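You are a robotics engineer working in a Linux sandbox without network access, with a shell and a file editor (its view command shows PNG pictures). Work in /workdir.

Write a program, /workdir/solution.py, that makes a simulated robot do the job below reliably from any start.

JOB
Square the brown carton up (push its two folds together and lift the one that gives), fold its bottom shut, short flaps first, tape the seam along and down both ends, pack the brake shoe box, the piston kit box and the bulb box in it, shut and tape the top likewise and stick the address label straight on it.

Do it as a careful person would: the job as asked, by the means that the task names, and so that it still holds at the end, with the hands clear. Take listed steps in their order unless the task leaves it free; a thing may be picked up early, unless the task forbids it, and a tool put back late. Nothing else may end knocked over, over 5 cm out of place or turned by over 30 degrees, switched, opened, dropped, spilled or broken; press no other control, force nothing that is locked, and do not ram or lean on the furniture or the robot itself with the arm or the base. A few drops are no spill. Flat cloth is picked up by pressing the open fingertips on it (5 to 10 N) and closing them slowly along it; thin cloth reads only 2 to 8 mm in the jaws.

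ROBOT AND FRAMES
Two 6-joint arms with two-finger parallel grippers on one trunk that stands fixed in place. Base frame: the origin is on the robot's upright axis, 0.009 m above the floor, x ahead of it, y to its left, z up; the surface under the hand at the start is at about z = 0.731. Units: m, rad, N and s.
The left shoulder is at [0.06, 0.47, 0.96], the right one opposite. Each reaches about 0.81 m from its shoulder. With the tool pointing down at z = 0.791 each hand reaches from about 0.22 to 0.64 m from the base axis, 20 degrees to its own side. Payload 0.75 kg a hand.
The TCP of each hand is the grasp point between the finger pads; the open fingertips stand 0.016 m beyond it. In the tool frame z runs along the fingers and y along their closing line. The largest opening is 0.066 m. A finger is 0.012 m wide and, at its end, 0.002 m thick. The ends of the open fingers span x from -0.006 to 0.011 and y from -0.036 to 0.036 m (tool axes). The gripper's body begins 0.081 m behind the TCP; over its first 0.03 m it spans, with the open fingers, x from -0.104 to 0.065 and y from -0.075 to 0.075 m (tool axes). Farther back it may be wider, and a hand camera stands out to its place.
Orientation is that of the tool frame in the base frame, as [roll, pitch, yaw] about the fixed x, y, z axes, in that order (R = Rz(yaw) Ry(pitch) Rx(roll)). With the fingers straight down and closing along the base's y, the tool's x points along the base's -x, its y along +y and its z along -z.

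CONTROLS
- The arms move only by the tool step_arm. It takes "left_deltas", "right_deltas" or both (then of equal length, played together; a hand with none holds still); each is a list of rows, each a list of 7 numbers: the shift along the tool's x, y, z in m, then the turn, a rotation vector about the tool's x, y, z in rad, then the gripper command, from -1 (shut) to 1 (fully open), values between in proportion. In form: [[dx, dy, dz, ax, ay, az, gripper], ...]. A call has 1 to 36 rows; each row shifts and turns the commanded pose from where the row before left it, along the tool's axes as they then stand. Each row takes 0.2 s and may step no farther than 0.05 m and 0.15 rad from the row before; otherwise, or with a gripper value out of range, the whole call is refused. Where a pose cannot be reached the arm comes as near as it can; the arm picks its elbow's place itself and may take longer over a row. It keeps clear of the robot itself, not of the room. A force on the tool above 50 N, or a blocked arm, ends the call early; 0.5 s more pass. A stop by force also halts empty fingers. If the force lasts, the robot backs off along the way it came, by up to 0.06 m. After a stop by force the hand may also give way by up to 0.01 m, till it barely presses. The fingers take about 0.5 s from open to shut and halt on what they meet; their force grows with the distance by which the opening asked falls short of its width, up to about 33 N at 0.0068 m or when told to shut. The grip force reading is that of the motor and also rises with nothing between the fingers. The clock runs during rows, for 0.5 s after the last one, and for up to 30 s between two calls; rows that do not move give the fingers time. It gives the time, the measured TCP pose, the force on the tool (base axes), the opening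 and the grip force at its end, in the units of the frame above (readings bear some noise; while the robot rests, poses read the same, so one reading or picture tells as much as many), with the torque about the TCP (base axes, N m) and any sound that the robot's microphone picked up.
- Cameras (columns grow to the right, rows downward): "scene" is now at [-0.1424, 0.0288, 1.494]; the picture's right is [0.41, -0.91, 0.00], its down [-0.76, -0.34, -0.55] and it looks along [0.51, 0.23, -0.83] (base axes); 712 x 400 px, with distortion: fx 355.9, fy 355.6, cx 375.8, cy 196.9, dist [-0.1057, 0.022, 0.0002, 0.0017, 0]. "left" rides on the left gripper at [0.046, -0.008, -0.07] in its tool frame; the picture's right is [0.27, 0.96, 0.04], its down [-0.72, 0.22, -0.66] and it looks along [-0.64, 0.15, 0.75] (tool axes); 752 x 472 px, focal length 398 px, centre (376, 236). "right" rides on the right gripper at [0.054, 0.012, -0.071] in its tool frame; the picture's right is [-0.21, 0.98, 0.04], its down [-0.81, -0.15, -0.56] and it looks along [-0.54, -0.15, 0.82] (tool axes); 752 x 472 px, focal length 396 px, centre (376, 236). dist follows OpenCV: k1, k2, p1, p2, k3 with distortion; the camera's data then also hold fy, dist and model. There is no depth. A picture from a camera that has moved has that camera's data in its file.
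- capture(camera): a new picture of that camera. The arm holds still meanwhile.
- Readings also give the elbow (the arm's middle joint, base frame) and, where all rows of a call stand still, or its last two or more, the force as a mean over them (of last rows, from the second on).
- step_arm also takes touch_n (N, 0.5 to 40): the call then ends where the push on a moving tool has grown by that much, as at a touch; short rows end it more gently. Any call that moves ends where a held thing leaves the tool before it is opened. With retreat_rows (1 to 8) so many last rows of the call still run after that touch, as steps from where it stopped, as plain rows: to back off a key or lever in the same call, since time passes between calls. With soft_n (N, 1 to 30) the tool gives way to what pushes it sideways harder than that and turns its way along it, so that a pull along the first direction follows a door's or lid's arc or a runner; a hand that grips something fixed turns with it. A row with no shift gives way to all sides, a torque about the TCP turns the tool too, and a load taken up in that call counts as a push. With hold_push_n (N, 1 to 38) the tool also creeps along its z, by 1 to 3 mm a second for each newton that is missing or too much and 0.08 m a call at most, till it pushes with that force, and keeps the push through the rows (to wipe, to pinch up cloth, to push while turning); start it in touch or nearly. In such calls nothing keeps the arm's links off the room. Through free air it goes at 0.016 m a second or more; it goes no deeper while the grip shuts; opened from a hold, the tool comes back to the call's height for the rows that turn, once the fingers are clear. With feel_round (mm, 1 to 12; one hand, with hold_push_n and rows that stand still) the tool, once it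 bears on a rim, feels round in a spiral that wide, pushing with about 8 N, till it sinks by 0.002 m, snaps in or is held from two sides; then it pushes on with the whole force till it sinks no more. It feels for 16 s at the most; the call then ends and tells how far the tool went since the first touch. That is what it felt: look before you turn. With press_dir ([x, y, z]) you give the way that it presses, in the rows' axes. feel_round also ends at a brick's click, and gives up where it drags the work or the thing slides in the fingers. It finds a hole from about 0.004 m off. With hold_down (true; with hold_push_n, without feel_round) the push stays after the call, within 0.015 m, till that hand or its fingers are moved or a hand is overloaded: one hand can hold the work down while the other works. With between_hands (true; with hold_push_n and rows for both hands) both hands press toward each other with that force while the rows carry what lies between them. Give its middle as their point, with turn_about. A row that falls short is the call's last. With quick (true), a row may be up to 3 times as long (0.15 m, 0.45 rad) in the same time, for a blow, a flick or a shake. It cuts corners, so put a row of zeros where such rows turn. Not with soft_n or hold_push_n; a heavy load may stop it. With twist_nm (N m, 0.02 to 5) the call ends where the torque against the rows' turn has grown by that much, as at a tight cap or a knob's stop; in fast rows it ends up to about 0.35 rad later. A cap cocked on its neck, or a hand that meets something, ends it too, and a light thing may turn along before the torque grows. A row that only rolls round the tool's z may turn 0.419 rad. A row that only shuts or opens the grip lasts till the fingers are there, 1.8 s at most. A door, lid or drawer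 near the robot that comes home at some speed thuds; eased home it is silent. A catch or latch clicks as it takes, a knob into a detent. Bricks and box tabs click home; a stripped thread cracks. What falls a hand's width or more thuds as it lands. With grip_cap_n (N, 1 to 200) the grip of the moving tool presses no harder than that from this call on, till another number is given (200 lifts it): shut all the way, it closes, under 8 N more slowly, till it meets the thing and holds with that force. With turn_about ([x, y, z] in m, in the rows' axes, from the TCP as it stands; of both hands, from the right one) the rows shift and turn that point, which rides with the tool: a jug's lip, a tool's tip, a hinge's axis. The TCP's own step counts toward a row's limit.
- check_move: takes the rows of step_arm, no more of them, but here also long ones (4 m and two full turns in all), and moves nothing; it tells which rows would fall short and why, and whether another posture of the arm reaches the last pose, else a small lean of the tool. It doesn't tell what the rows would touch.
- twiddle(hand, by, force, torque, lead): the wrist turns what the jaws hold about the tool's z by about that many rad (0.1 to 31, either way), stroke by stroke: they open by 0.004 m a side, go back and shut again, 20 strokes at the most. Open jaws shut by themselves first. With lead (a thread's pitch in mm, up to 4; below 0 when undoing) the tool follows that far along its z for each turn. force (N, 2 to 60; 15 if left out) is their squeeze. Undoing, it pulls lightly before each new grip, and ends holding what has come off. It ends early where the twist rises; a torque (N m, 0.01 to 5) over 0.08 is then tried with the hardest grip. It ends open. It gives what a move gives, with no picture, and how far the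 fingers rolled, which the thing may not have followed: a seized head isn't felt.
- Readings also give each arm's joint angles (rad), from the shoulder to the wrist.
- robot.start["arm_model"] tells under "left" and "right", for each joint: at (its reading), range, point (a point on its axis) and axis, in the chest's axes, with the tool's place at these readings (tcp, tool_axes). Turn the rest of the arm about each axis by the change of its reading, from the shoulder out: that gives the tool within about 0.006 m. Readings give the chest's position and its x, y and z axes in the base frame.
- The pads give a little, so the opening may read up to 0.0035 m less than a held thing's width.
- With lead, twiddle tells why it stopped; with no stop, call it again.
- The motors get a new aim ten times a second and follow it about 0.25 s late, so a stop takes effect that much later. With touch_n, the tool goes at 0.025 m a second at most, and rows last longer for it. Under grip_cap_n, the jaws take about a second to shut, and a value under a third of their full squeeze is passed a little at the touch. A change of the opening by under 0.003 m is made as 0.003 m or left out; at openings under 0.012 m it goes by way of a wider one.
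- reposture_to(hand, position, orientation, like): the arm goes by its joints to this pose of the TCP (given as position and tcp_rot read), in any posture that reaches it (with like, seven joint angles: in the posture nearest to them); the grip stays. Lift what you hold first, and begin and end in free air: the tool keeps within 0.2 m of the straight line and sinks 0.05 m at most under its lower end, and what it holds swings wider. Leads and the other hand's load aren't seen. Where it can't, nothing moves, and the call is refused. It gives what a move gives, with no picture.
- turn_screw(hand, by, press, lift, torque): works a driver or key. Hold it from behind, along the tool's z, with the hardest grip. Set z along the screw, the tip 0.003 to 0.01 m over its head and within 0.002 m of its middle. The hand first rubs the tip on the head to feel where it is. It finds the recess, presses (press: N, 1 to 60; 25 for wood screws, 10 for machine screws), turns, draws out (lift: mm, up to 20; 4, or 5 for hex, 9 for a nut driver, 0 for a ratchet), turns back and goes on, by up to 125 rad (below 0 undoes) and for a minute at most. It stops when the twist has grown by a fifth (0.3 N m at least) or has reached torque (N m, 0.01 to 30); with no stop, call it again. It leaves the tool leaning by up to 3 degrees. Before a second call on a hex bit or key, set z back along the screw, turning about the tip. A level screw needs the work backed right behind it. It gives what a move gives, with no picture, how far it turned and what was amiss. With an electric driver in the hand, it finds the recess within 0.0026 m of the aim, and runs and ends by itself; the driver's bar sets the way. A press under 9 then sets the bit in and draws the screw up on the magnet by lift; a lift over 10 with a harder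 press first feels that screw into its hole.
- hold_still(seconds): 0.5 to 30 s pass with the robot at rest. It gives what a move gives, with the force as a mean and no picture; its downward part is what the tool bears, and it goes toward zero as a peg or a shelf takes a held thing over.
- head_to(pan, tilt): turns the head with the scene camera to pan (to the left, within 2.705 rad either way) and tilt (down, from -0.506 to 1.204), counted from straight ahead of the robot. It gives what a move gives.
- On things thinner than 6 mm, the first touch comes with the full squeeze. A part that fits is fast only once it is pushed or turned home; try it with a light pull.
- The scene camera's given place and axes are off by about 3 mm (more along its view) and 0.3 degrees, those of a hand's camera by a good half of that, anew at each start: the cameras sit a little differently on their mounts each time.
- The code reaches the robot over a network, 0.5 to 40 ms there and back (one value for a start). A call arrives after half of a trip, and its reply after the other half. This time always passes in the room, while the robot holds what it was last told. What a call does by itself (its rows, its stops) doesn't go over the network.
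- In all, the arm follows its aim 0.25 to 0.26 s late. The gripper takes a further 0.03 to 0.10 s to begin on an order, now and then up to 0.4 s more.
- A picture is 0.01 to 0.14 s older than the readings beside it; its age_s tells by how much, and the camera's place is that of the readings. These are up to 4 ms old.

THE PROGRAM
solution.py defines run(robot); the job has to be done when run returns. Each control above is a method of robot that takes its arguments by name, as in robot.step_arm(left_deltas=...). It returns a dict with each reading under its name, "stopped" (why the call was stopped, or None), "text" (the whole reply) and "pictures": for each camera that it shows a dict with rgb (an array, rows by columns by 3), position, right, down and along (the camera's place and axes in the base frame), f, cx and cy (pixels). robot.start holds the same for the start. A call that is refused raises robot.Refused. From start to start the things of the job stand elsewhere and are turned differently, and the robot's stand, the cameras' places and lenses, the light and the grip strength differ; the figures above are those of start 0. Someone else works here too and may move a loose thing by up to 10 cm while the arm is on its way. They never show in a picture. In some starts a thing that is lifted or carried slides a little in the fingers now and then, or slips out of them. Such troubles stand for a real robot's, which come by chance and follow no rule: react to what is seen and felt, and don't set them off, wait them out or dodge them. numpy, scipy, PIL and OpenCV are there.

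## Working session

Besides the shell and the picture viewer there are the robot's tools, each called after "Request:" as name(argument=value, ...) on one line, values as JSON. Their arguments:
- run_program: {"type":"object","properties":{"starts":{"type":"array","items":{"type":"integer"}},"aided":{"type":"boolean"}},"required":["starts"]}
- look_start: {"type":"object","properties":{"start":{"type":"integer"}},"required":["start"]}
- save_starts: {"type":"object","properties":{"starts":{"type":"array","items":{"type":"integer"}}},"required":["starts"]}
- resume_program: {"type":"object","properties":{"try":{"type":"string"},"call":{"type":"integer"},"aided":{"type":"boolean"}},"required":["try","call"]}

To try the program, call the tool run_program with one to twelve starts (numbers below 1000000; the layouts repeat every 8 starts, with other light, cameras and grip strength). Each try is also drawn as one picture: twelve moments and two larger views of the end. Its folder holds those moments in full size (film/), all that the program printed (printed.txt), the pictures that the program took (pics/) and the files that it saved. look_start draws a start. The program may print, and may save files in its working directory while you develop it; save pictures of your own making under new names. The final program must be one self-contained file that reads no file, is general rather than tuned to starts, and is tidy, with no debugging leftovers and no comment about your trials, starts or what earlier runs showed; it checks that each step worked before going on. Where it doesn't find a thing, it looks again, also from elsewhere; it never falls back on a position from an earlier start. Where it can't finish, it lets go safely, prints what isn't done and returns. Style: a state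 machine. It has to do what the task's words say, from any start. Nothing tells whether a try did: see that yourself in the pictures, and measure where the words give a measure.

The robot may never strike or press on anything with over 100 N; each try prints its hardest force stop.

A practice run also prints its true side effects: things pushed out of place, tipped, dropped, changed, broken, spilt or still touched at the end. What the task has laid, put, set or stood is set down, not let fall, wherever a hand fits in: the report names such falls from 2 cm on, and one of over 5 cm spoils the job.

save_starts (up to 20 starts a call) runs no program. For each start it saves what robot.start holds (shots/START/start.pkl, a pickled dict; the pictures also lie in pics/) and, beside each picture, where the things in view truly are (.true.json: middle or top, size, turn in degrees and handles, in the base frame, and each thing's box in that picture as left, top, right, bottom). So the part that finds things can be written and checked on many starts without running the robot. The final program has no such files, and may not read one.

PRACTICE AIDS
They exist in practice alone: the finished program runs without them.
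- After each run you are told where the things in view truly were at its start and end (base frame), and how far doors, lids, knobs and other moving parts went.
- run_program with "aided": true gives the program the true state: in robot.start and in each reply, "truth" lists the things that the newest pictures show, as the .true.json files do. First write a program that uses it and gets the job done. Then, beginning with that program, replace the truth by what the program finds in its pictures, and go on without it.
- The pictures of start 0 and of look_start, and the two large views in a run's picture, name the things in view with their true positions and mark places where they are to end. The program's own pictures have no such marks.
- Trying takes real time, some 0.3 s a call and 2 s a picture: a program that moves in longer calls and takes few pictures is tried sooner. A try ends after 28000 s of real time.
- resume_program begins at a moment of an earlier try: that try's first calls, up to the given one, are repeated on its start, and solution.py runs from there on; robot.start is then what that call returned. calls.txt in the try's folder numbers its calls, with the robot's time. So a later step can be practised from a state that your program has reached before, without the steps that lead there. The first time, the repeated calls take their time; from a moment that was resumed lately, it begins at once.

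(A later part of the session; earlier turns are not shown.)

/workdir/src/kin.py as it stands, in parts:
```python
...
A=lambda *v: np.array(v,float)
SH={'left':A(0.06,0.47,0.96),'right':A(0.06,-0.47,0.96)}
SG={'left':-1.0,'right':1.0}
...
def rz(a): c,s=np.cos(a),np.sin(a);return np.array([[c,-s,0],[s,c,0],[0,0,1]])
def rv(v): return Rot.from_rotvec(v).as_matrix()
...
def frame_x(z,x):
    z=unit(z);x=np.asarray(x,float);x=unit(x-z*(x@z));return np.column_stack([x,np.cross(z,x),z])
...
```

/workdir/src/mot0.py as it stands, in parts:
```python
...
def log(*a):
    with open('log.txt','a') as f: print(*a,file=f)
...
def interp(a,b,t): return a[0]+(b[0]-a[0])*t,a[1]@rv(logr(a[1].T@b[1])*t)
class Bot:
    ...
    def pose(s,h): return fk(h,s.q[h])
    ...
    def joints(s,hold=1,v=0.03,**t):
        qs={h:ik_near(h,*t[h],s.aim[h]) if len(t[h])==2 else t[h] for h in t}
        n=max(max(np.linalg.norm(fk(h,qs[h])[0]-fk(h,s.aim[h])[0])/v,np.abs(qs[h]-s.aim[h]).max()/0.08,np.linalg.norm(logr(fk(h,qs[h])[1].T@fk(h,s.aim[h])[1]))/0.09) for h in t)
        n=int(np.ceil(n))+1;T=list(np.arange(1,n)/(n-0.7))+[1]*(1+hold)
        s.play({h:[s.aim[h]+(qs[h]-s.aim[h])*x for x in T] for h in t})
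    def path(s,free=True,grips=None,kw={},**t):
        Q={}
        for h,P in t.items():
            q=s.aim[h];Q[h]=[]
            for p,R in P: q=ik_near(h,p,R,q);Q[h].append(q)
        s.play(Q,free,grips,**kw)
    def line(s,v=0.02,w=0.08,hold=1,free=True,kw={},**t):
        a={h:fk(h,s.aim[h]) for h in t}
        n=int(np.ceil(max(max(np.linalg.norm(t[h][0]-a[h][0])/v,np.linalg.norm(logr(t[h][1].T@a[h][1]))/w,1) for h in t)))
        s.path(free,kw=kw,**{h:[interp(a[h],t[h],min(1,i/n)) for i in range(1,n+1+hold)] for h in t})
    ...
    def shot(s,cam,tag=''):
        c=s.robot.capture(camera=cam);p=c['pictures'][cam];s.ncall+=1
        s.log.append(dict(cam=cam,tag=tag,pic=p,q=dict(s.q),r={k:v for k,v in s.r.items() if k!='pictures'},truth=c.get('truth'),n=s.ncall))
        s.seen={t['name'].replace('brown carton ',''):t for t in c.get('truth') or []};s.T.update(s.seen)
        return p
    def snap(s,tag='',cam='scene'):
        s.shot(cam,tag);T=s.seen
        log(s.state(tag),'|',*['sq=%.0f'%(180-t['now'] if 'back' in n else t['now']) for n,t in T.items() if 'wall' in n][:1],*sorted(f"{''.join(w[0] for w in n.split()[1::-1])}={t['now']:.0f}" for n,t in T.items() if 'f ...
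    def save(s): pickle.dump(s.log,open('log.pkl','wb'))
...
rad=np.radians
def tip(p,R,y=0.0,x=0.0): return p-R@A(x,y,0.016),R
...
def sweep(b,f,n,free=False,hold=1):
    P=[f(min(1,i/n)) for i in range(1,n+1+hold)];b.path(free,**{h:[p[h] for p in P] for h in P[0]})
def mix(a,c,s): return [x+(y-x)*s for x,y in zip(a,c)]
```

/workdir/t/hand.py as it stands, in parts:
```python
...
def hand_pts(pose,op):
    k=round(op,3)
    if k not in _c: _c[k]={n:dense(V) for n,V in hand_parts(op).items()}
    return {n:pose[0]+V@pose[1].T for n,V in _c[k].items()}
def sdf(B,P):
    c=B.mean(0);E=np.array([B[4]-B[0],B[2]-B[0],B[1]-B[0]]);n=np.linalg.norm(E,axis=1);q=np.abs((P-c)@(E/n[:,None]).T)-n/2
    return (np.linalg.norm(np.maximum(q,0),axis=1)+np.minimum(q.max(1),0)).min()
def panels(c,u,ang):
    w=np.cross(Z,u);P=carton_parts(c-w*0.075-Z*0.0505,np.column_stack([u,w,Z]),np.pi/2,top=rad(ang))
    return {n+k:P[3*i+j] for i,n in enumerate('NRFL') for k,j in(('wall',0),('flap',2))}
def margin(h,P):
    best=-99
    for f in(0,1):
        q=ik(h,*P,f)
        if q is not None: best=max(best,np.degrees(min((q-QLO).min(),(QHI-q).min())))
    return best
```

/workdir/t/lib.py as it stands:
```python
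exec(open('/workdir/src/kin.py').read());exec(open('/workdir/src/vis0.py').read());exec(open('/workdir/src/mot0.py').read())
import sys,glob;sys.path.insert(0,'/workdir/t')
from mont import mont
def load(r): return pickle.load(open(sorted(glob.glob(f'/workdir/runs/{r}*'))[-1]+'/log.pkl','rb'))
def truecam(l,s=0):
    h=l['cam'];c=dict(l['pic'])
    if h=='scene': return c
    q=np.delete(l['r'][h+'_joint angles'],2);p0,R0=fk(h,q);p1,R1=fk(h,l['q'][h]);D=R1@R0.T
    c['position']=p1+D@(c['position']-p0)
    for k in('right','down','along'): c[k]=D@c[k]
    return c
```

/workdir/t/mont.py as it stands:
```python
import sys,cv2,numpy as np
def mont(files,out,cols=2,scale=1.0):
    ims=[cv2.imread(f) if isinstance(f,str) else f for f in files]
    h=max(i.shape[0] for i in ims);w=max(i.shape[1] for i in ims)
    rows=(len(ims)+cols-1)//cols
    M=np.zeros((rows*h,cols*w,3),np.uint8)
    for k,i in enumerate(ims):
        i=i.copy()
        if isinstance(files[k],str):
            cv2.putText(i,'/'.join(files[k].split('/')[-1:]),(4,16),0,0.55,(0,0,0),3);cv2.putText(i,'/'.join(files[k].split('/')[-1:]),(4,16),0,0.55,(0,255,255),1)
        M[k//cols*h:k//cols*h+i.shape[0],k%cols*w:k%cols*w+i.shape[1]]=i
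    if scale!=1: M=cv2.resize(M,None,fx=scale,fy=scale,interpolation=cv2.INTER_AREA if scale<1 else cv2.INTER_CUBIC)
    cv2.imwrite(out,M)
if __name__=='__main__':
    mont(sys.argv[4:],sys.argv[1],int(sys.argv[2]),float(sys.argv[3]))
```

Request:
resume_program(try="030_start3", call=44, aided=true)

```text
start 3: the program ran to its end; ended at 104 s after 27 calls; force stops 0; side effects: pa carton left bottom is still touched; pa carton right bottom is still touched; pa carton front bottom is still touched; picture: runs/036_start3/film.png
truly, at the start (base frame, m): brown carton middle [0.428, 0.043, 0.735], turned -87.0 degrees; brake shoe box middle [0.302, 0.265, 0.755], turned -77.0 degrees; brown carton inside top [0.383, 0.041, 0.811], turned -87.0 degrees; piston kit box middle [0.388, 0.317, 0.757], turned -77.0 degrees; bulb box middle [0.465, 0.276, 0.753], turned -92.0 degrees; address label middle [0.573, 0.283, 0.808], turned -82.0 degrees; label feeder middle [0.598, 0.287, 0.77], turned -82.0 degrees; brown carton left bottom flap middle [0.341, 0.074, 0.741], turned to 0.0 degrees (shut 90.0, open 0.0); brown carton front bottom flap middle [0.339, 0.038, 0.735], turned to 0.0 degrees (shut 90.0, open 0.0); brown carton back bottom flap middle [0.348, -0.111, 0.744], turned to 0.0 degrees (shut 90.0, open 0.0); brown carton left wall middle [0.426, 0.078, 0.741], turned to 2.0 degrees (shut 90.0, open 0.0); brown carton back wall middle [0.436, -0.106, 0.744], turned to 178.0 degrees (shut 90.0, open 0.0); brown carton left top flap middle [0.511, 0.083, 0.741], turned to 0.0 degrees (shut 90.0, open 0.0); brown carton front top flap middle [0.517, 0.048, 0.735], turned to 0.0 degrees (shut 90.0, open 0.0); brown carton back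 top flap middle [0.525, -0.101, 0.744], turned to 0.0 degrees (shut 90.0, open 0.0)
truly, at the end (base frame, m): brown carton middle [0.336, -0.096, 0.859], turned -64.0 degrees; brake shoe box middle [0.302, 0.265, 0.755], turned -77.0 degrees; brown carton inside top [0.405, -0.062, 0.903], turned -64.0 degrees; piston kit box middle [0.388, 0.317, 0.757], turned -77.0 degrees; bulb box middle [0.465, 0.276, 0.753], turned -92.0 degrees; brown carton left bottom flap middle [0.372, 0.002, 0.896], turned to 103.3 degrees (shut 90.0, open 0.0); brown carton right bottom flap middle [0.44, -0.13, 0.908], turned to 85.8 degrees (shut 90.0, open 0.0); brown carton front bottom flap middle [0.336, -0.096, 0.948], turned to -1.2 degrees (shut 90.0, open 0.0); brown carton left wall middle [0.357, 0.036, 0.858], turned to 87.4 degrees (shut 90.0, open 0.0); brown carton right wall middle [0.455, -0.166, 0.858], turned to 87.4 degrees (shut 90.0, open 0.0); brown carton back bottom flap middle [0.478, -0.034, 0.946], turned to -0.3 degrees (shut 90.0, open 0.0); brown carton back wall middle [0.476, -0.034, 0.857], turned to 92.6 degrees (shut 90.0, open 0.0); brown carton left top flap middle [0.356, 0.035, 0.773], turned to 0.0 degrees (shut 90.0, open 0.0); brown carton front top flap middle [0.334, -0.097, 0.771], turned to -1.2 degrees (shut 90.0, open 0.0); brown carton back top flap middle [0.467, -0.039, 0.77], turned to 14.3 degrees (shut 90.0, open 0.0); red tape gun middle [0.512, -0.348, 0.762], turned -6.0 degrees
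truly, parts that move: brown carton left bottom flap turns from 90 (shut) to 0 (open) degrees: 0 at the start, 0 to 103.4 on the way, 103.3 at the end; brown carton front bottom flap turns from 90 (shut) to 0 (open) degrees: 0 at the start, -1.2 to 6.4 on the way, -1.2 at the end; brown carton back bottom flap turns from 90 (shut) to 0 (open) degrees: 0 at the start, -0.3 to 0.1 on the way, -0.3 at the end; brown carton left wall turns from 90 (shut) to 0 (open) degrees: 2 at the start, 2 to 90 on the way, 87.4 at the end; brown carton back wall turns from 90 (shut) to 0 (open) degrees: 178 at the start, 90 to 178 on the way, 92.6 at the end; brown carton left top flap turns from 90 (shut) to 0 (open) degrees: 0 at the start, 0 to 0 on the way, 0 at the end; brown carton front top flap turns from 90 (shut) to 0 (open) degrees: 0 at the start, -1.2 to 3.4 on the way, -1.2 at the end; brown carton back top flap turns from 90 (shut) to 0 (open) degrees: 0 at the start, 0 to 14.3 on the way, 14.3 at the end
```

```bash
cd /workdir && python3 t/v.py -l -c 230,60,360,240 -n 3 -s 1.3 -i=1,2,3,6,7,10
```

```text
3 pre l(327,54,967) e(0,-1,0) F(-6,8,-1) w17 r(422,-203,966) e(0,0,-1) F(9,2,-2) w17 | sq=90 bro[0.302,-0.1,0.859]-70.0/90
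5 short l(378,-6,927) e(2,-3,13) F(1,-2,9) w17 r(426,-130,928) e(5,-2,14) F(-9,-9,10) w17 | sq=87 bl=88 br=86 tb=14 bro[0.32,-0.09,0.859]-69.0/91
11 astride l(377,-4,915) e(2,-2,6) F(1,-2,6) w17 r(334,-184,977) e(-1,-1,3) F(3,0,4) w66 | sq=87 bl=101 br=46 tb=6 tf=3 bro[0.309,-0.094,0.859]-69.0/90
13 down r(330,-162,944) e(5,0,13) F(3,-6,17) w65 | sq=87 bl=101 br=84 tb=8 tf=2 bro[0.311,-0.093,0.859]-69.0/90
15 0.035 r(336,-157,937) e(-1,1,2) F(-9,-3,2) w66 | sq=87 bl=102 br=95 tb=7 tf=2 bro[0.31,-0.094,0.859]-69.0/90
17 0.05 r(351,-149,938) e(-1,2,3) F(-10,-5,3) w65 | sq=87 bl=102 br=95 tb=7 tf=1 bro[0.311,-0.094,0.859]-69.0/90
19 0.07 r(371,-142,939) e(0,0,3) F(-10,-5,5) w66 | sq=87 bf=4 bl=103 br=94 tb=12 bro[0.323,-0.093,0.859]-67.0/91
21 0.088 r(387,-136,938) e(1,-1,3) F(-8,-7,4) w66 | sq=87 bf=6 bl=103 br=94 tb=13 bro[0.333,-0.097,0.859]-64.0/91
23 0.1 r(391,-132,933) e(-1,0,2) F(8,2,2) w66 | sq=87 bf=5 bl=103 br=94 tb=13 bro[0.334,-0.096,0.859]-64.0/91
25 0.108 r(392,-130,929) e(-3,2,4) F(7,3,4) w66 | sq=87 bf=3 bl=103 br=91 bro[0.335,-0.096,0.859]-64.0/91
27 0.11 r(391,-132,929) e(-3,3,8) F(5,2,8) w66 | sq=87 bf=-1 bl=103 br=86 tf=-1 bro[0.336,-0.096,0.859]-64.0/91
```

View /workdir/t/a.png

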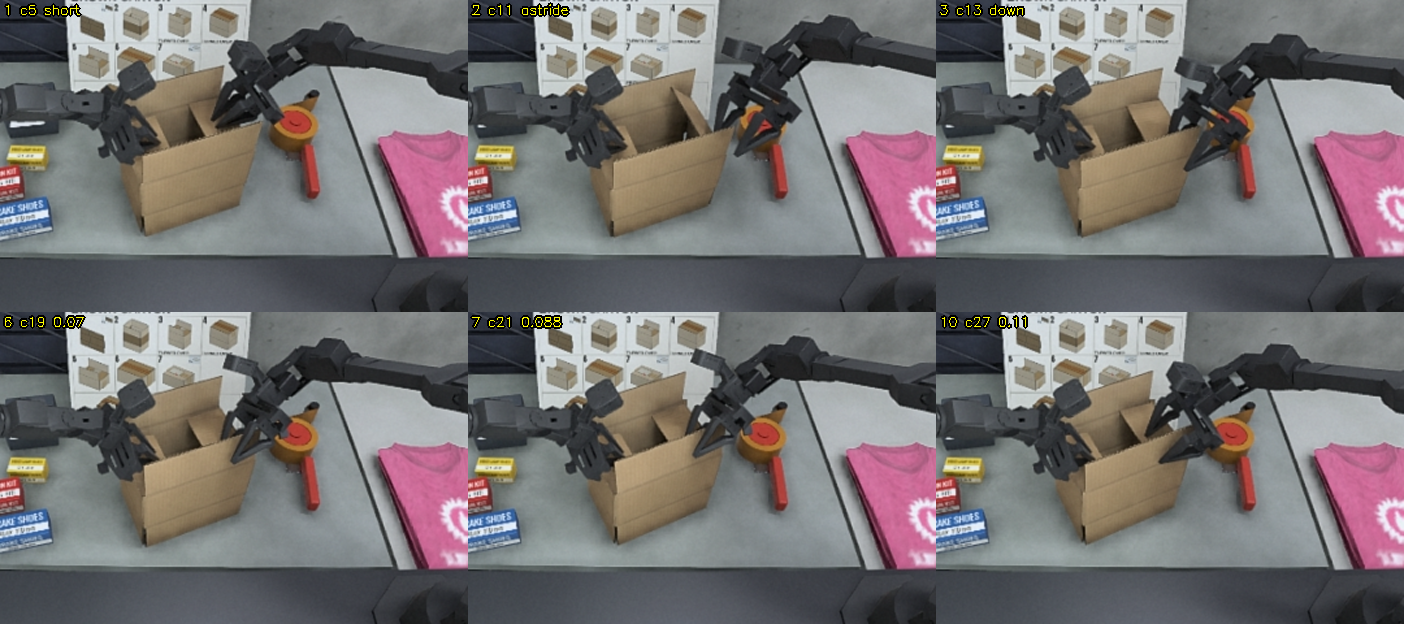

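```bash
cd /workdir && cat > exp/f7.py <<'E'
START=3
WATCH=['brown carton']
def sweepg(b,h,f,n):
    P=[f(min(1,i/n)) for i in range(1,n+2)];b.path(False,grips={h:[p[1]/0.033-1 for p in P]},**{h:[p[0] for p in P]})
def shut(b,c,u):
    w=np.cross(Z,u)   # c: centre of the plane of the long hinges
    def Rh(h,pitch):
        n=-SG[h]*u;t=rad(pitch);return frame_x(n*np.cos(t)-Z*np.sin(t),-Z)
    def short(h,al,out=0.0,r=0.052):
        n=-SG[h]*u;al=rad(al);return c-Z*0.004-n*0.112+(Z*np.cos(al)+n*np.sin(al))*r+(Z*np.sin(al)-n*np.cos(al))*(0.002+out)
    def S(h,al,out=0,side=0): return tip(short(h,al,out)+w*side,Rh(h,43),x=np.interp(al,[40,60],[-0.002,0.009]))
    b.g['left']=b.g['right']=-0.5
    b.joints(**{h:S(h,0,0.05) for h in SH});b.line(**{h:S(h,0,0.01) for h in SH});b.snap('pre')
    sweep(b,lambda s:{h:S(h,75*s) for h in SH},15);b.snap('75')
    for a in (85,95,105): b.line(**{h:S(h,a) for h in SH},v=0.004,free=False);b.snap(str(a))
    b.line(left=S('left',114),free=False,v=0.003)
    def B(tau,op,al=105,out=0.0,back=0.0):
        R=rv(-u*rad(tau))@Rh('right',65)
        return tip(short('right',al,out)-w*0.052-R[:,2]*back,R,y=-op/2-0.002,x=np.interp(al,[20,40],[0,0.009])),op
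    b.line(right=S('right',45,0.01));b.line(right=S('right',20,0.07));b.g['right']=1
    b.line(right=B(25,0.066,50,0,0.09)[0]);b.line(right=B(25,0.066,50,0,0.01)[0]);b.snap('astride')
    for a,e in ((50,80),(80,92),(92,105)): sweepg(b,'right',lambda s:B(25,0.066,a+(e-a)*s),5);b.snap('down%d'%e)
    b.shot('right')
    K=((25,0.066),(38,0.055),(43,0.04),(45,0.024))
    for a,e in zip(K,K[1:]): sweepg(b,'right',lambda s:B(*mix(a,e,s)),5);b.snap(str(e))
    b.shot('right')
    def N(al,r,tau,op):
        R=rv(-u*rad(tau))@Rh('right',65);a=rad(al)
        return tip(c+u*0.062-w*0.077+(Z*np.cos(a)+w*np.sin(a))*r+(Z*np.sin(a)-w*np.cos(a))*0.002,R,y=op/2,x=0.009),op
    p,R=b.pose('right');d=p+R@A(0.009,0.012,0.016)-c;log('outer',d@w+0.077,d[2])
    K=((45,0.012,45,0.024),(47,0.042,45,0.024),(52,0.042,15,0.06),(75,0.042,5,0.06),(97,0.042,0,0.01))
    for a,e in zip(K,K[1:]):
        if e[0]==75: b.line(left=S('left',50,0.04))
        sweepg(b,'right',lambda s:N(*mix(a,e,s)),8);b.snap(str(e))
def main(b): shut(b,A(0.3745,-0.074,0.9095),rz(rad(-70))[:,0])
E
sed -i "s/'sq=%.0f'/'sq=%.1f'/" src/mot0.py; ./mk exp/f7.py; python3 t/dry.py 030 -1
```

```text
dry done 40
```

Request:
resume_program(try="030_start3", call=44, aided=true)

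```text
start 3: the program ran to its end; ended at 116 s after 40 calls; force stops 0; side effects: pa carton right bottom is still touched; pa carton front bottom is still touched; picture: runs/037_start3/film.png
truly, at the start (base frame, m): brown carton middle [0.428, 0.043, 0.735], turned -87.0 degrees; brake shoe box middle [0.302, 0.265, 0.755], turned -77.0 degrees; brown carton inside top [0.383, 0.041, 0.811], turned -87.0 degrees; piston kit box middle [0.388, 0.317, 0.757], turned -77.0 degrees; bulb box middle [0.465, 0.276, 0.753], turned -92.0 degrees; address label middle [0.573, 0.283, 0.808], turned -82.0 degrees; label feeder middle [0.598, 0.287, 0.77], turned -82.0 degrees; brown carton left bottom flap middle [0.341, 0.074, 0.741], turned to 0.0 degrees (shut 90.0, open 0.0); brown carton front bottom flap middle [0.339, 0.038, 0.735], turned to 0.0 degrees (shut 90.0, open 0.0); brown carton back bottom flap middle [0.348, -0.111, 0.744], turned to 0.0 degrees (shut 90.0, open 0.0); brown carton left wall middle [0.426, 0.078, 0.741], turned to 2.0 degrees (shut 90.0, open 0.0); brown carton back wall middle [0.436, -0.106, 0.744], turned to 178.0 degrees (shut 90.0, open 0.0); brown carton left top flap middle [0.511, 0.083, 0.741], turned to 0.0 degrees (shut 90.0, open 0.0); brown carton front top flap middle [0.517, 0.048, 0.735], turned to 0.0 degrees (shut 90.0, open 0.0); brown carton back top flap middle [0.525, -0.101, 0.744], turned to 0.0 degrees (shut 90.0, open 0.0)
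truly, at the end (base frame, m): brown carton middle [0.339, -0.093, 0.859], turned -63.0 degrees; brake shoe box middle [0.302, 0.265, 0.755], turned -77.0 degrees; brown carton inside top [0.406, -0.059, 0.906], turned -63.0 degrees; piston kit box middle [0.388, 0.317, 0.757], turned -77.0 degrees; bulb box middle [0.465, 0.276, 0.753], turned -92.0 degrees; address label middle [0.573, 0.283, 0.808], turned -82.0 degrees; brown carton front bottom flap middle [0.341, -0.092, 0.948], turned to 6.6 degrees (shut 90.0, open 0.0); brown carton right bottom flap middle [0.437, -0.123, 0.912], turned to 84.2 degrees (shut 90.0, open 0.0); brown carton left bottom flap middle [0.371, 0.012, 0.923], turned to 67.8 degrees (shut 90.0, open 0.0); brown carton right wall middle [0.457, -0.156, 0.861], turned to 91.9 degrees (shut 90.0, open 0.0); brown carton left wall middle [0.355, 0.044, 0.861], turned to 91.9 degrees (shut 90.0, open 0.0); brown carton back bottom flap middle [0.472, -0.02, 0.952], turned to -1.2 degrees (shut 90.0, open 0.0); brown carton front top flap middle [0.341, -0.092, 0.771], turned to -0.5 degrees (shut 90.0, open 0.0); brown carton back wall middle [0.473, -0.019, 0.863], turned to 88.1 degrees (shut 90.0, open 0.0); brown carton left top flap middle [0.357, 0.045, 0.776], turned to 0.0 degrees (shut 90.0, open 0.0); brown carton back top flap middle [0.473, -0.019, 0.774], turned to 3.6 degrees (shut 90.0, open 0.0)
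truly, parts that move: brown carton left bottom flap turns from 90 (shut) to 0 (open) degrees: 0 at the start, 0 to 117.7 on the way, 67.8 at the end; brown carton front bottom flap turns from 90 (shut) to 0 (open) degrees: 0 at the start, -3.1 to 29.6 on the way, 6.6 at the end; brown carton back bottom flap turns from 90 (shut) to 0 (open) degrees: 0 at the start, -3.2 to 0.1 on the way, -1.2 at the end; brown carton left wall turns from 90 (shut) to 0 (open) degrees: 2 at the start, 2 to 91.9 on the way, 91.9 at the end; brown carton back wall turns from 90 (shut) to 0 (open) degrees: 178 at the start, 88.1 to 178 on the way, 88.1 at the end; brown carton left top flap turns from 90 (shut) to 0 (open) degrees: 0 at the start, 0 to 0 on the way, 0 at the end; brown carton front top flap turns from 90 (shut) to 0 (open) degrees: 0 at the start, -4 to 1.3 on the way, -0.5 at the end; brown carton back top flap turns from 90 (shut) to 0 (open) degrees: 0 at the start, 0 to 8.5 on the way, 3.6 at the end
```

```bash
cd /workdir && python3 t/v.py -l -c 230,60,360,240 -n 3 -s 1.3 -i=9,12,13,14,15,17
```

```text
3 pre l(326,54,966) e(-2,0,-1) F(-6,8,-1) w17 r(423,-202,966) e(1,1,-1) F(10,2,-2) w17 | sq=90.0 bro[0.302,-0.1,0.859]-70.0/90
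5 75 l(355,-7,945) e(4,3,6) F(-10,18,7) w17 r(406,-147,947) e(8,-9,9) F(3,-8,8) w17 | sq=86.3 bb=-2 bf=-2 bl=67 br=65 tb=2 bro[0.3,-0.106,0.859]-67.0/90
7 85 l(357,-10,940) e(5,2,11) F(-1,9,11) w17 r(405,-145,941) e(8,-9,12) F(2,-10,10) w17 | sq=86.7 bb=-2 bf=-3 bl=73 br=73 tb=2 bro[0.301,-0.107,0.859]-67.0/90
9 95 l(358,-11,937) e(6,2,16) F(-4,17,17) w17 r(406,-143,939) e(9,-7,18) F(3,-12,16) w17 | sq=86.8 bb=-3 bf=-3 bl=76 br=76 tb=4 bro[0.302,-0.106,0.859]-67.0/90
11 105 l(361,-10,936) e(9,1,24) F(-4,16,20) w17 r(408,-143,936) e(11,-6,24) F(1,-11,21) w17 | sq=86.9 bb=-3 bf=-3 bl=79 br=79 tb=5 bro[0.304,-0.106,0.859]-67.0/90
17 astride l(356,-10,911) e(6,-1,7) F(1,-2,4) w17 r(334,-169,978) e(1,1,-2) F(11,5,2) w66 | sq=87.4 bb=-1 bf=-2 bl=108 br=52 tb=2 bro[0.3,-0.108,0.859]-68.0/90
19 down80 r(324,-159,950) e(0,-2,2) F(1,-1,5) w66 | sq=88.3 bb=-1 bf=-2 bl=109 br=79 tb=1 tf=1 bro[0.298,-0.109,0.859]-68.0/90
21 down92 r(324,-157,940) e(1,-2,3) F(1,-3,6) w66 | sq=88.3 bb=-1 bf=-2 bl=109 br=90 tb=1 tf=1 bro[0.298,-0.109,0.859]-68.0/90
23 down105 r(323,-157,930) e(0,-1,5) F(2,-1,6) w66 | sq=88.2 bb=-1 bf=-2 bl=109 br=100 tb=1 tf=1 bro[0.299,-0.109,0.859]-68.0/90
26 (38, 0.055) r(333,-152,931) e(-1,0,5) F(-11,-6,2) w55 | sq=89.4 bb=-1 bf=8 bl=109 br=100 tb=4 bro[0.301,-0.108,0.859]-68.0/90
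28 (43, 0.04) r(340,-147,933) e(-2,2,10) F(-12,-7,8) w40 | sq=89.1 bb=-1 bf=17 bl=109 br=95 tf=-4 bro[0.307,-0.105,0.859]-68.0/90
STOP stopped in row 6 (right hand): the held thing left the tool; the commanded pose is now the measured one
30 (45, 0.024) r(345,-144,927) e(-4,3,10) F(0,0,2) w24 | sq=88.8 bb=-1 bf=30 bl=109 br=96 tf=-2 bro[0.308,-0.103,0.859]-68.0/90
outer 0.004173956286064234 0.012701833167529597
33 (47, 0.042, 45, 0.024) r(369,-138,946) e(-2,2,2) F(-17,-7,1) w23 | sq=87.6 bb=-1 bf=21 bl=118 br=88 tf=-1 bro[0.326,-0.1,0.871]-66.0/95
35 (52, 0.042, 15, 0.06) r(385,-136,942) e(0,-1,-5) F(13,8,0) w60 | sq=87.4 bb=-1 bf=12 bl=109 br=88 tb=6 bro[0.335,-0.097,0.859]-61.0/90
38 (75, 0.042, 5, 0.06) l(341,27,997) e(3,-1,12) F(6,-8,-1) w17 r(389,-132,937) e(-1,1,-1) F(9,5,2) w59 | sq=87.5 bb=-1 bf=12 bl=88 br=84 bro[0.341,-0.093,0.865]-61.0/92
40 (97, 0.042, 0, 0.01) r(369,-141,931) e(2,0,7) F(8,4,6) w11 | sq=91.9 bb=-1 bf=7 bl=68 br=84 tb=4 bro[0.339,-0.093,0.859]-63.0/89
```

View /workdir/t/a.png

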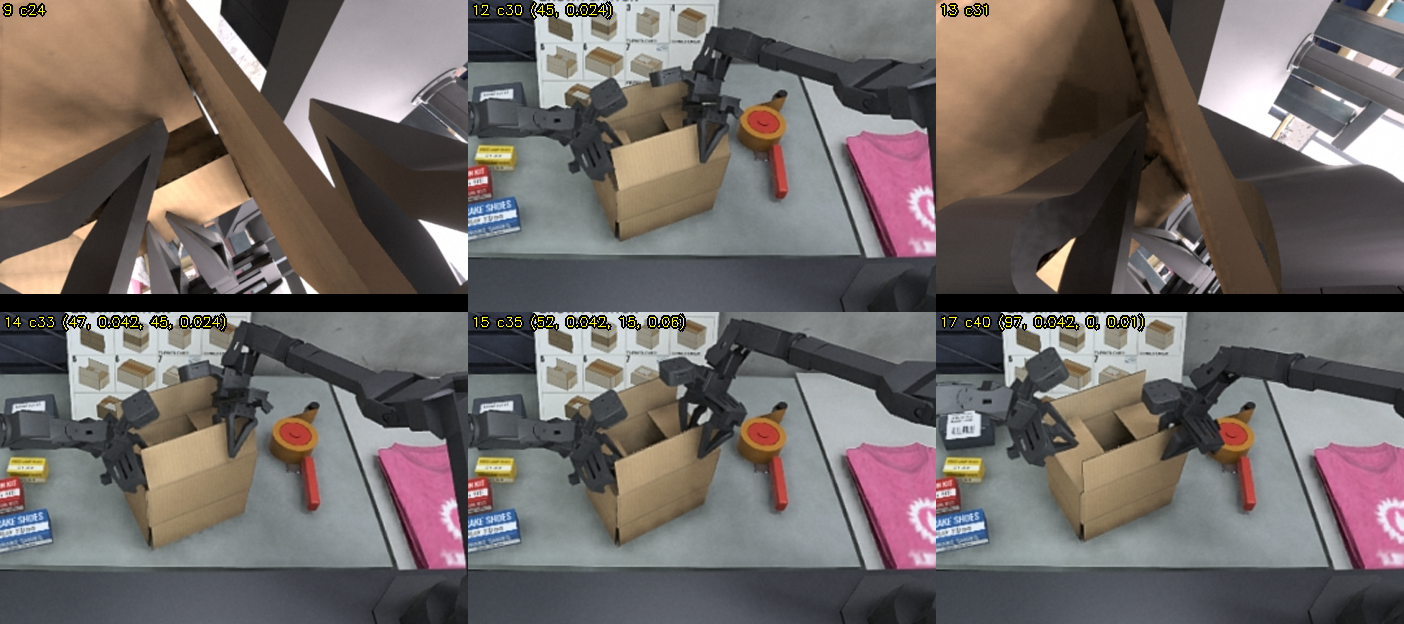

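```bash
cd /workdir
cat > t/p2.py <<'E'
exec(open('/workdir/t/hand.py').read())
c=A(0.3725,-0.0755,0.9095);u=rz(rad(-69.5))[:,0];w=np.cross(Z,u)
def pose(h,al,pitch,bs,yaw,lean,r,side):
    n=-SG[h]*u;t=rad(pitch);a=rad(al)
    R=frame_x(n*np.cos(t)-Z*np.sin(t),-bs*w)
    R=rv(u*rad(lean*bs))@rv(R[:,2]*rad(yaw*bs*SG[h]))@R
    return tip(c-Z*0.004-n*0.112+(Z*np.cos(a)+n*np.sin(a))*r+(Z*np.sin(a)-n*np.cos(a))*0.003+w*side*bs,R,x=0.004)
for bs in (1,-1):
 for yaw,lean,side,r in ((0,0,0.005,0.04),(0,8,0.02,0.04),(20,0,0.005,0.04),(35,0,0.0,0.04),(25,6,0.015,0.04)):
    print(bs,yaw,lean,side,r)
    for al,pitch in ((0,35),(45,40),(90,45),(120,62),(145,80)):
        P=pose('right',al,pitch,bs,yaw,lean,r,side);H=hand_pts(P,0.0);B=panels(c,u,(0,al,0,al))
        D=sorted((round(sdf(B[k],H[n])*1000),n,k) for k in B for n in H if not(n[0]=='f' and k=='Rflap'))
        print('  ',al,pitch,[round(margin(h,pose(h,al,pitch,bs,yaw,lean,r,side))) for h in SH],D[:3] if bs>0 else '')
E
python3 t/p2.py
```

```text
1 0 0 0.005 0.04
   0 35 [61, 46] [(38, 'f-', 'Rwall'), (40, 'f+', 'Rwall'), (59, 'f+', 'Fflap')]
   45 40 [56, 47] [(35, 'f-', 'Rwall'), (39, 'f+', 'Rwall'), (44, 'cam', 'Nflap')]
   90 45 [50, 45] [(16, 'f-', 'Rwall'), (22, 'cam', 'Nflap'), (29, 'f+', 'Rwall')]
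   120 62 [44, 46] [(7, 'f-', 'Rwall'), (19, 'cam', 'Nflap'), (22, 'block', 'Fflap')]
   145 80 [35, 44] [(2, 'f-', 'Rwall'), (11, 'block', 'Fflap'), (18, 'f+', 'Rwall')]
1 0 8 0.02 0.04
   0 35 [60, 46] [(38, 'f-', 'Rwall'), (39, 'f+', 'Rwall'), (49, 'f+', 'Fflap')]
   45 40 [56, 47] [(33, 'f-', 'Rwall'), (38, 'f+', 'Fflap'), (38, 'f+', 'Rwall')]
   90 45 [50, 46] [(14, 'f-', 'Rwall'), (26, 'cam', 'Nflap'), (28, 'f+', 'Rwall')]
   120 62 [45, 48] [(5, 'f-', 'Rwall'), (20, 'cam', 'Nflap'), (21, 'f+', 'Rwall')]
   145 80 [36, 47] [(1, 'f-', 'Rwall'), (17, 'f+', 'Rwall'), (19, 'cam', 'Nflap')]
1 20 0 0.005 0.04
   0 35 [60, 46] [(37, 'f-', 'Rwall'), (38, 'f+', 'Rwall'), (57, 'f+', 'Fflap')]
   45 40 [56, 47] [(32, 'f-', 'Rwall'), (37, 'f+', 'Rwall'), (41, 'f+', 'Fflap')]
   90 45 [50, 45] [(12, 'f-', 'Rwall'), (24, 'f+', 'Rwall'), (26, 'cam', 'Nflap')]
   120 62 [44, 46] [(3, 'f-', 'Rwall'), (16, 'f+', 'Rwall'), (18, 'cam', 'Nflap')]
   145 80 [35, 44] [(-1, 'f-', 'Rwall'), (12, 'block', 'Fflap'), (12, 'f+', 'Rwall')]
1 35 0 0.0 0.04
   0 35 [60, 47] [(36, 'f-', 'Rwall'), (37, 'f+', 'Rwall'), (62, 'f+', 'Fflap')]
   45 40 [56, 48] [(31, 'f-', 'Rwall'), (35, 'f+', 'Rwall'), (43, 'cam', 'Nflap')]
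   90 45 [50, 46] [(11, 'f-', 'Rwall'), (19, 'cam', 'Nflap'), (20, 'f+', 'Rwall')]
   120 62 [45, 47] [(2, 'f-', 'Rwall'), (12, 'f+', 'Rwall'), (15, 'cam', 'Nflap')]
   145 80 [36, 45] [(-2, 'f-', 'Rwall'), (8, 'f+', 'Rwall'), (15, 'cam', 'Nflap')]
1 25 6 0.015 0.04
   0 35 [60, 46] [(37, 'f-', 'Rwall'), (39, 'f+', 'Rwall'), (51, 'f+', 'Fflap')]
   45 40 [56, 47] [(32, 'f-', 'Rwall'), (36, 'f+', 'Fflap'), (37, 'f+', 'Rwall')]
   90 45 [50, 46] [(13, 'f-', 'Rwall'), (24, 'f+', 'Rwall'), (27, 'cam', 'Nflap')]
   120 62 [45, 47] [(3, 'f-', 'Rwall'), (16, 'f+', 'Rwall'), (19, 'cam', 'Nflap')]
   145 80 [36, 46] [(-1, 'f-', 'Rwall'), (11, 'f+', 'Rwall'), (16, 'cam', 'Nflap')]
-1 0 0 0.005 0.04
   0 35 [59, 28] 
   45 40 [49, 34] 
   90 45 [40, 40] 
   120 62 [45, 27] 
   145 80 [36, 8] 
-1 0 8 0.02 0.04
   0 35 [59, 24] 
   45 40 [56, 29] 
   90 45 [44, 34] 
   120 62 [44, 26] 
   145 80 [35, 8] 
-1 20 0 0.005 0.04
   0 35 [59, 42] 
   45 40 [50, 38] 
   90 45 [32, 40] 
   120 62 [45, 27] 
   145 80 [36, 6] 
-1 35 0 0.0 0.04
   0 35 [59, 48] 
   45 40 [51, 49] 
   90 45 [33, 47] 
   120 62 [31, 35] 
   145 80 [36, 17] 
-1 25 6 0.015 0.04
   0 35 [59, 42] 
   45 40 [56, 37] 
   90 45 [42, 35] 
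   120 62 [37, 26] 
   145 80 [36, 7] 
```

```bash
cd /workdir && cat >> src/mot0.py <<'E'
def sweepg(b,h,f,n):
    P=[f(min(1,i/n)) for i in range(1,n+2)];b.path(False,grips={h:[p[1]/0.033-1 for p in P]},**{h:[p[0] for p in P]})
E
cat > exp/f8.py <<'E'
START=3
WATCH=['brown carton']
def shut(b,c,u):
    w=np.cross(Z,u)   # c: centre of the plane of the long hinges
    def S(al,out=0.0,up=0.0,r=0.045):
        P={}
        for h in SH:
            n=-SG[h]*u;t=rad(np.interp(al,[0,45,90,120,145],[35,40,48,68,86]));a=rad(al)
            R=rv(u*rad(8))@frame_x(n*np.cos(t)-Z*np.sin(t),-w)
            P[h]=tip(c+Z*(up-0.004)-n*0.112+(Z*np.cos(a)+n*np.sin(a))*r+(Z*np.sin(a)-n*np.cos(a))*(0.003+out)+w*0.015,R,x=0.004)
        return P
    b.g['left']=b.g['right']=-1
    b.joints(**S(0,0.06,0.02));b.line(**S(0,0.01));b.snap('pre')
    for a,e in ((0,45),(45,90),(90,120),(120,135),(135,150)): sweep(b,lambda s:S(a+(e-a)*s),(e-a)//5);b.snap(str(e))
    sweep(b,lambda s:S(150-85*s,0.01*s),12);b.line(**S(65,0.01,0.1));b.snap('rel')
def main(b): shut(b,A(0.3745,-0.074,0.9095),rz(rad(-70))[:,0])
E
./mk exp/f8.py; python3 t/dry.py 030 -1
```

```text
dry done 16
```

Request:
resume_program(try="030_start3", call=44, aided=true)

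```text
start 3: the program ran to its end; ended at 91 s after 16 calls; force stops 0; side effects: none; picture: runs/038_start3/film.png
truly, at the start (base frame, m): brown carton middle [0.428, 0.043, 0.735], turned -87.0 degrees; brake shoe box middle [0.302, 0.265, 0.755], turned -77.0 degrees; brown carton inside top [0.383, 0.041, 0.811], turned -87.0 degrees; piston kit box middle [0.388, 0.317, 0.757], turned -77.0 degrees; bulb box middle [0.465, 0.276, 0.753], turned -92.0 degrees; address label middle [0.573, 0.283, 0.808], turned -82.0 degrees; label feeder middle [0.598, 0.287, 0.77], turned -82.0 degrees; brown carton left bottom flap middle [0.341, 0.074, 0.741], turned to 0.0 degrees (shut 90.0, open 0.0); brown carton front bottom flap middle [0.339, 0.038, 0.735], turned to 0.0 degrees (shut 90.0, open 0.0); brown carton back bottom flap middle [0.348, -0.111, 0.744], turned to 0.0 degrees (shut 90.0, open 0.0); brown carton left wall middle [0.426, 0.078, 0.741], turned to 2.0 degrees (shut 90.0, open 0.0); brown carton back wall middle [0.436, -0.106, 0.744], turned to 178.0 degrees (shut 90.0, open 0.0); brown carton left top flap middle [0.511, 0.083, 0.741], turned to 0.0 degrees (shut 90.0, open 0.0); brown carton front top flap middle [0.517, 0.048, 0.735], turned to 0.0 degrees (shut 90.0, open 0.0); brown carton back top flap middle [0.525, -0.101, 0.744], turned to 0.0 degrees (shut 90.0, open 0.0)
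truly, at the end (base frame, m): brown carton middle [0.301, -0.101, 0.859], turned -70.0 degrees; brake shoe box middle [0.302, 0.265, 0.755], turned -77.0 degrees; brown carton inside top [0.373, -0.075, 0.904], turned -70.0 degrees; piston kit box middle [0.388, 0.317, 0.757], turned -77.0 degrees; bulb box middle [0.465, 0.276, 0.753], turned -92.0 degrees; address label middle [0.573, 0.283, 0.808], turned -82.0 degrees; brown carton right bottom flap middle [0.399, -0.146, 0.918], turned to 72.0 degrees (shut 90.0, open 0.0); brown carton left bottom flap middle [0.348, -0.004, 0.916], turned to 75.4 degrees (shut 90.0, open 0.0); brown carton back bottom flap middle [0.445, -0.049, 0.948], turned to 0.1 degrees (shut 90.0, open 0.0); brown carton front bottom flap middle [0.301, -0.101, 0.948], turned to 0.3 degrees (shut 90.0, open 0.0); brown carton left wall middle [0.335, 0.031, 0.859], turned to 90.0 degrees (shut 90.0, open 0.0); brown carton right wall middle [0.411, -0.18, 0.859], turned to 90.0 degrees (shut 90.0, open 0.0); brown carton back wall middle [0.445, -0.049, 0.859], turned to 90.0 degrees (shut 90.0, open 0.0); brown carton left top flap middle [0.335, 0.031, 0.774], turned to 0.0 degrees (shut 90.0, open 0.0); brown carton right top flap middle [0.411, -0.18, 0.774], turned to 0.0 degrees (shut 90.0, open 0.0); brown carton back top flap middle [0.445, -0.049, 0.771], turned to 0.7 degrees (shut 90.0, open 0.0)
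truly, parts that move: brown carton left bottom flap turns from 90 (shut) to 0 (open) degrees: 0 at the start, 0 to 142.5 on the way, 75.4 at the end; brown carton front bottom flap turns from 90 (shut) to 0 (open) degrees: 0 at the start, 0 to 0.3 on the way, 0.3 at the end; brown carton back bottom flap turns from 90 (shut) to 0 (open) degrees: 0 at the start, 0 to 0.1 on the way, 0.1 at the end; brown carton left wall turns from 90 (shut) to 0 (open) degrees: 2 at the start, 2 to 90 on the way, 90 at the end; brown carton back wall turns from 90 (shut) to 0 (open) degrees: 178 at the start, 90 to 178 on the way, 90 at the end; brown carton left top flap turns from 90 (shut) to 0 (open) degrees: 0 at the start, 0 to 0 on the way, 0 at the end; brown carton front top flap turns from 90 (shut) to 0 (open) degrees: 0 at the start, 0 to 0 on the way, 0 at the end; brown carton back top flap turns from 90 (shut) to 0 (open) degrees: 0 at the start, 0 to 2.5 on the way, 0.7 at the end
```

```bash
cd /workdir && python3 t/v.py -l -c 230,60,360,240 -n 3 -s 1.3 -i=0,1,2,3,5,6
```

```text
3 pre l(343,61,958) e(0,-1,-2) F(-5,8,1) w0 r(439,-197,960) e(1,1,0) F(11,2,-2) w0 | sq=90.0 tb=2 bro[0.302,-0.1,0.859]-70.0/90
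5 45 l(360,23,952) e(1,3,2) F(-7,11,2) w0 r(427,-163,951) e(4,-6,1) F(6,-3,4) w0 | sq=90.0 bl=42 br=37 tb=1 bro[0.302,-0.1,0.859]-70.0/90
7 90 l(368,7,925) e(3,2,4) F(-6,12,3) w0 r(421,-145,928) e(4,-4,7) F(1,-5,6) w0 | sq=90.0 bl=86 br=82 tb=2 bro[0.303,-0.1,0.859]-70.0/90
9 120 l(367,4,906) e(3,0,5) F(-4,9,2) w0 r(420,-141,909) e(3,0,8) F(-8,-7,5) w0 | sq=90.0 bl=114 br=110 tb=2 bro[0.303,-0.1,0.859]-70.0/90
11 135 l(365,7,897) e(2,-1,5) F(-5,9,1) w0 r(419,-142,901) e(1,2,9) F(-8,-5,3) w0 | sq=90.0 bl=131 br=124 tb=2 bro[0.302,-0.1,0.859]-70.0/90
13 150 l(362,11,891) e(2,-3,7) F(5,-10,1) w0 r(420,-148,891) e(0,3,7) F(2,5,6) w0 | sq=90.0 bl=142 br=138 bro[0.301,-0.1,0.859]-70.0/90
16 rel l(363,17,1044) e(3,2,-3) F(1,-2,-3) w0 r(419,-153,1047) e(-2,-2,-1) F(0,1,-5) w0 | sq=90.0 bl=75 br=72 bro[0.301,-0.101,0.859]-70.0/90
```

View /workdir/t/a.png

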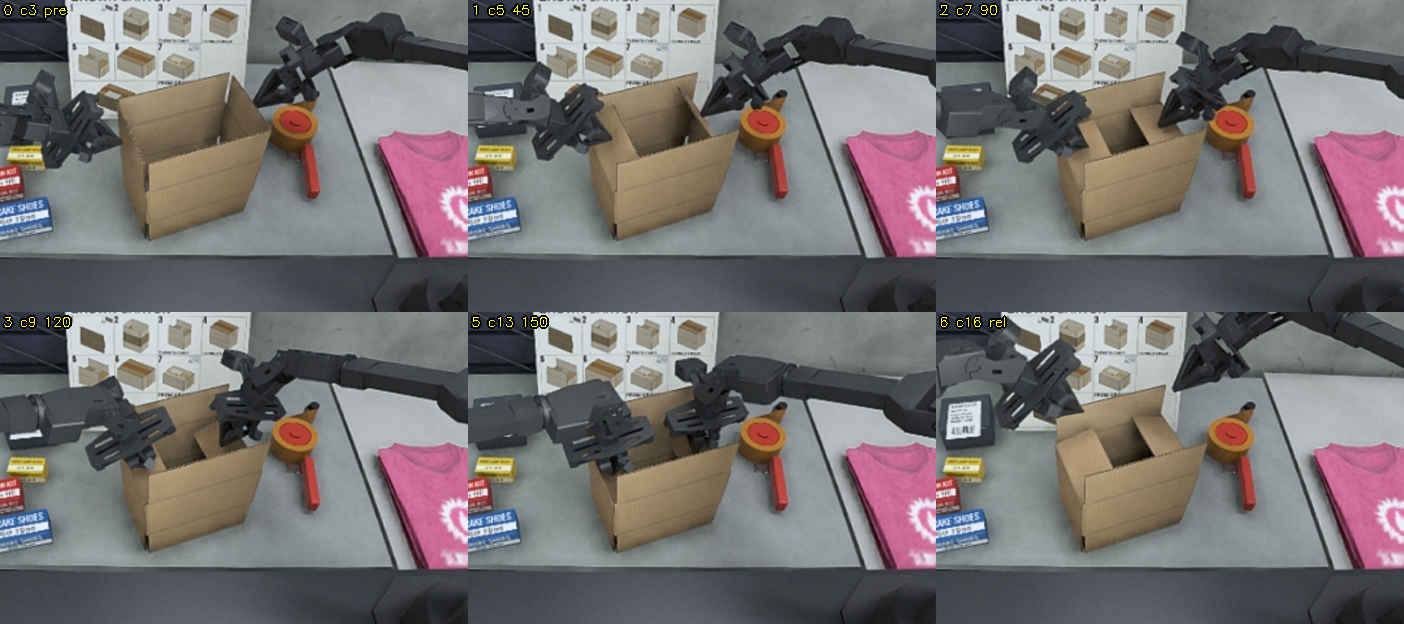

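```bash
cd /workdir
cat > exp/f9.py <<'E'
START=3
WATCH=['brown carton']
def shut(b,c,u):
    w=np.cross(Z,u)   # c: centre of the plane of the long hinges
    def F(al,out=0.0,up=0.0,r=0.05):
        P={}
        for h in SH:
            n=SG[h]*w;m=-SG[h]*u;a=rad(al);t=rad(45);tau=np.interp(al,[0,45,90],[30,15,5])
            R=rv(m*rad(-tau))@frame_x(m*np.cos(t)-Z*np.sin(t),-Z)
            P[h]=tip(c+Z*up-n*0.077+(Z*np.cos(a)+n*np.sin(a))*r+(Z*np.sin(a)-n*np.cos(a))*(0.003+out)-m*0.025,R,x=0.009)
        return P
    b.g['left']=b.g['right']=-1
    b.line(**F(0,0.02,0.07));b.line(**F(0,0.015));b.snap('pre')
    for a,e in ((0,10),(10,20),(20,30),(30,45),(45,70),(70,95)):
        sweep(b,lambda s:F(a+(e-a)*s),(e-a)//4);b.snap(str(e))
        if b.T['front bottom flap']['now']<e-28: return
    sweep(b,lambda s:F(95-70*s,0.01*s),12);b.line(**F(25,0.01,0.06));b.snap('rel')
def main(b): shut(b,A(0.373,-0.075,0.9095),rz(rad(-70))[:,0])
E
./mk exp/f9.py; python3 t/dry.py 038 -1
```

```text
dry done 9
```

Request:
resume_program(try="038_start3", call=60, aided=true)

```text
start 3: the program ran to its end; ended at 103 s after 11 calls; force stops 0; side effects: pa carton front bottom is still touched; pa carton back bottom is still touched; picture: runs/039_start3/film.png
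truly, at the start (base frame, m): brown carton middle [0.428, 0.043, 0.735], turned -87.0 degrees; brake shoe box middle [0.302, 0.265, 0.755], turned -77.0 degrees; brown carton inside top [0.383, 0.041, 0.811], turned -87.0 degrees; piston kit box middle [0.388, 0.317, 0.757], turned -77.0 degrees; bulb box middle [0.465, 0.276, 0.753], turned -92.0 degrees; address label middle [0.573, 0.283, 0.808], turned -82.0 degrees; label feeder middle [0.598, 0.287, 0.77], turned -82.0 degrees; brown carton left bottom flap middle [0.341, 0.074, 0.741], turned to 0.0 degrees (shut 90.0, open 0.0); brown carton front bottom flap middle [0.339, 0.038, 0.735], turned to 0.0 degrees (shut 90.0, open 0.0); brown carton back bottom flap middle [0.348, -0.111, 0.744], turned to 0.0 degrees (shut 90.0, open 0.0); brown carton left wall middle [0.426, 0.078, 0.741], turned to 2.0 degrees (shut 90.0, open 0.0); brown carton back wall middle [0.436, -0.106, 0.744], turned to 178.0 degrees (shut 90.0, open 0.0); brown carton left top flap middle [0.511, 0.083, 0.741], turned to 0.0 degrees (shut 90.0, open 0.0); brown carton front top flap middle [0.517, 0.048, 0.735], turned to 0.0 degrees (shut 90.0, open 0.0); brown carton back top flap middle [0.525, -0.101, 0.744], turned to 0.0 degrees (shut 90.0, open 0.0)
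truly, at the end (base frame, m): brown carton middle [0.315, -0.099, 0.859], turned -62.0 degrees; brake shoe box middle [0.302, 0.265, 0.755], turned -77.0 degrees; brown carton inside top [0.383, -0.063, 0.904], turned -62.0 degrees; piston kit box middle [0.388, 0.317, 0.757], turned -77.0 degrees; bulb box middle [0.465, 0.276, 0.753], turned -92.0 degrees; address label middle [0.573, 0.283, 0.808], turned -82.0 degrees; brown carton back bottom flap middle [0.447, -0.031, 0.947], turned to 8.5 degrees (shut 90.0, open 0.0); brown carton front bottom flap middle [0.321, -0.096, 0.947], turned to 10.3 degrees (shut 90.0, open 0.0); brown carton right bottom flap middle [0.419, -0.13, 0.917], turned to 72.6 degrees (shut 90.0, open 0.0); brown carton left bottom flap middle [0.349, 0.003, 0.915], turned to 75.8 degrees (shut 90.0, open 0.0); brown carton back wall middle [0.452, -0.028, 0.859], turned to 90.4 degrees (shut 90.0, open 0.0); brown carton left wall middle [0.332, 0.035, 0.859], turned to 89.6 degrees (shut 90.0, open 0.0); brown carton back top flap middle [0.448, -0.03, 0.77], turned to 6.5 degrees (shut 90.0, open 0.0); brown carton front top flap middle [0.312, -0.101, 0.77], turned to -6.3 degrees (shut 90.0, open 0.0); brown carton left top flap middle [0.332, 0.035, 0.774], turned to 0.0 degrees (shut 90.0, open 0.0); carton leaflet middle [0.701, -0.019, 0.866], turned -90.0 degrees
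truly, parts that move: brown carton left bottom flap turns from 90 (shut) to 0 (open) degrees: 0 at the start, 0 to 142.5 on the way, 75.8 at the end; brown carton front bottom flap turns from 90 (shut) to 0 (open) degrees: 0 at the start, 0 to 10.3 on the way, 10.3 at the end; brown carton back bottom flap turns from 90 (shut) to 0 (open) degrees: 0 at the start, 0 to 8.5 on the way, 8.5 at the end; brown carton left wall turns from 90 (shut) to 0 (open) degrees: 2 at the start, 2 to 90 on the way, 89.6 at the end; brown carton back wall turns from 90 (shut) to 0 (open) degrees: 178 at the start, 90 to 178 on the way, 90.4 at the end; brown carton left top flap turns from 90 (shut) to 0 (open) degrees: 0 at the start, 0 to 0 on the way, 0 at the end; brown carton front top flap turns from 90 (shut) to 0 (open) degrees: 0 at the start, -6.3 to 1.7 on the way, -6.3 at the end; brown carton back top flap turns from 90 (shut) to 0 (open) degrees: 0 at the start, 0 to 6.5 on the way, 6.5 at the end
```

```bash
cd /workdir && python3 t/v.py -l -c 230,60,360,240 -n 4 -s 1 -i=-4:
```

```text
3 pre l(461,-11,977) e(0,1,2) F(2,-1,4) w0 r(286,-139,975) e(1,0,0) F(0,0,4) w0 | sq=90.0 bl=75 br=72 tf=2 bro[0.301,-0.101,0.859]-70.0/90
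5 10 l(443,-17,967) e(6,3,-8) F(14,-8,-2) w0 r(307,-130,975) e(-2,0,0) F(-10,-5,0) w0 | sq=88.3 bb=3 bf=4 bl=75 br=72 bro[0.298,-0.103,0.859]-66.0/90
7 20 l(441,-16,968) e(12,7,-6) F(16,-6,0) w0 r(314,-127,974) e(-4,0,1) F(-13,-9,1) w0 | sq=89.6 bb=8 bf=10 bl=76 br=72 tb=1 bro[0.3,-0.102,0.859]-67.0/90
9 30 l(445,-11,970) e(25,15,-1) F(20,0,1) w0 r(320,-123,975) e(-6,1,4) F(-17,-12,5) w0 | sq=89.6 bb=8 bf=10 bl=76 br=72 tb=3 tf=-3 bro[0.305,-0.1,0.859]-65.0/90
11 45 l(451,-3,971) e(43,27,7) F(24,4,6) w0 r(331,-119,974) e(-7,1,10) F(-22,-18,12) w0 | sq=89.6 bb=8 bf=10 bl=76 br=73 tb=6 tf=-6 bro[0.315,-0.099,0.859]-62.0/90
```

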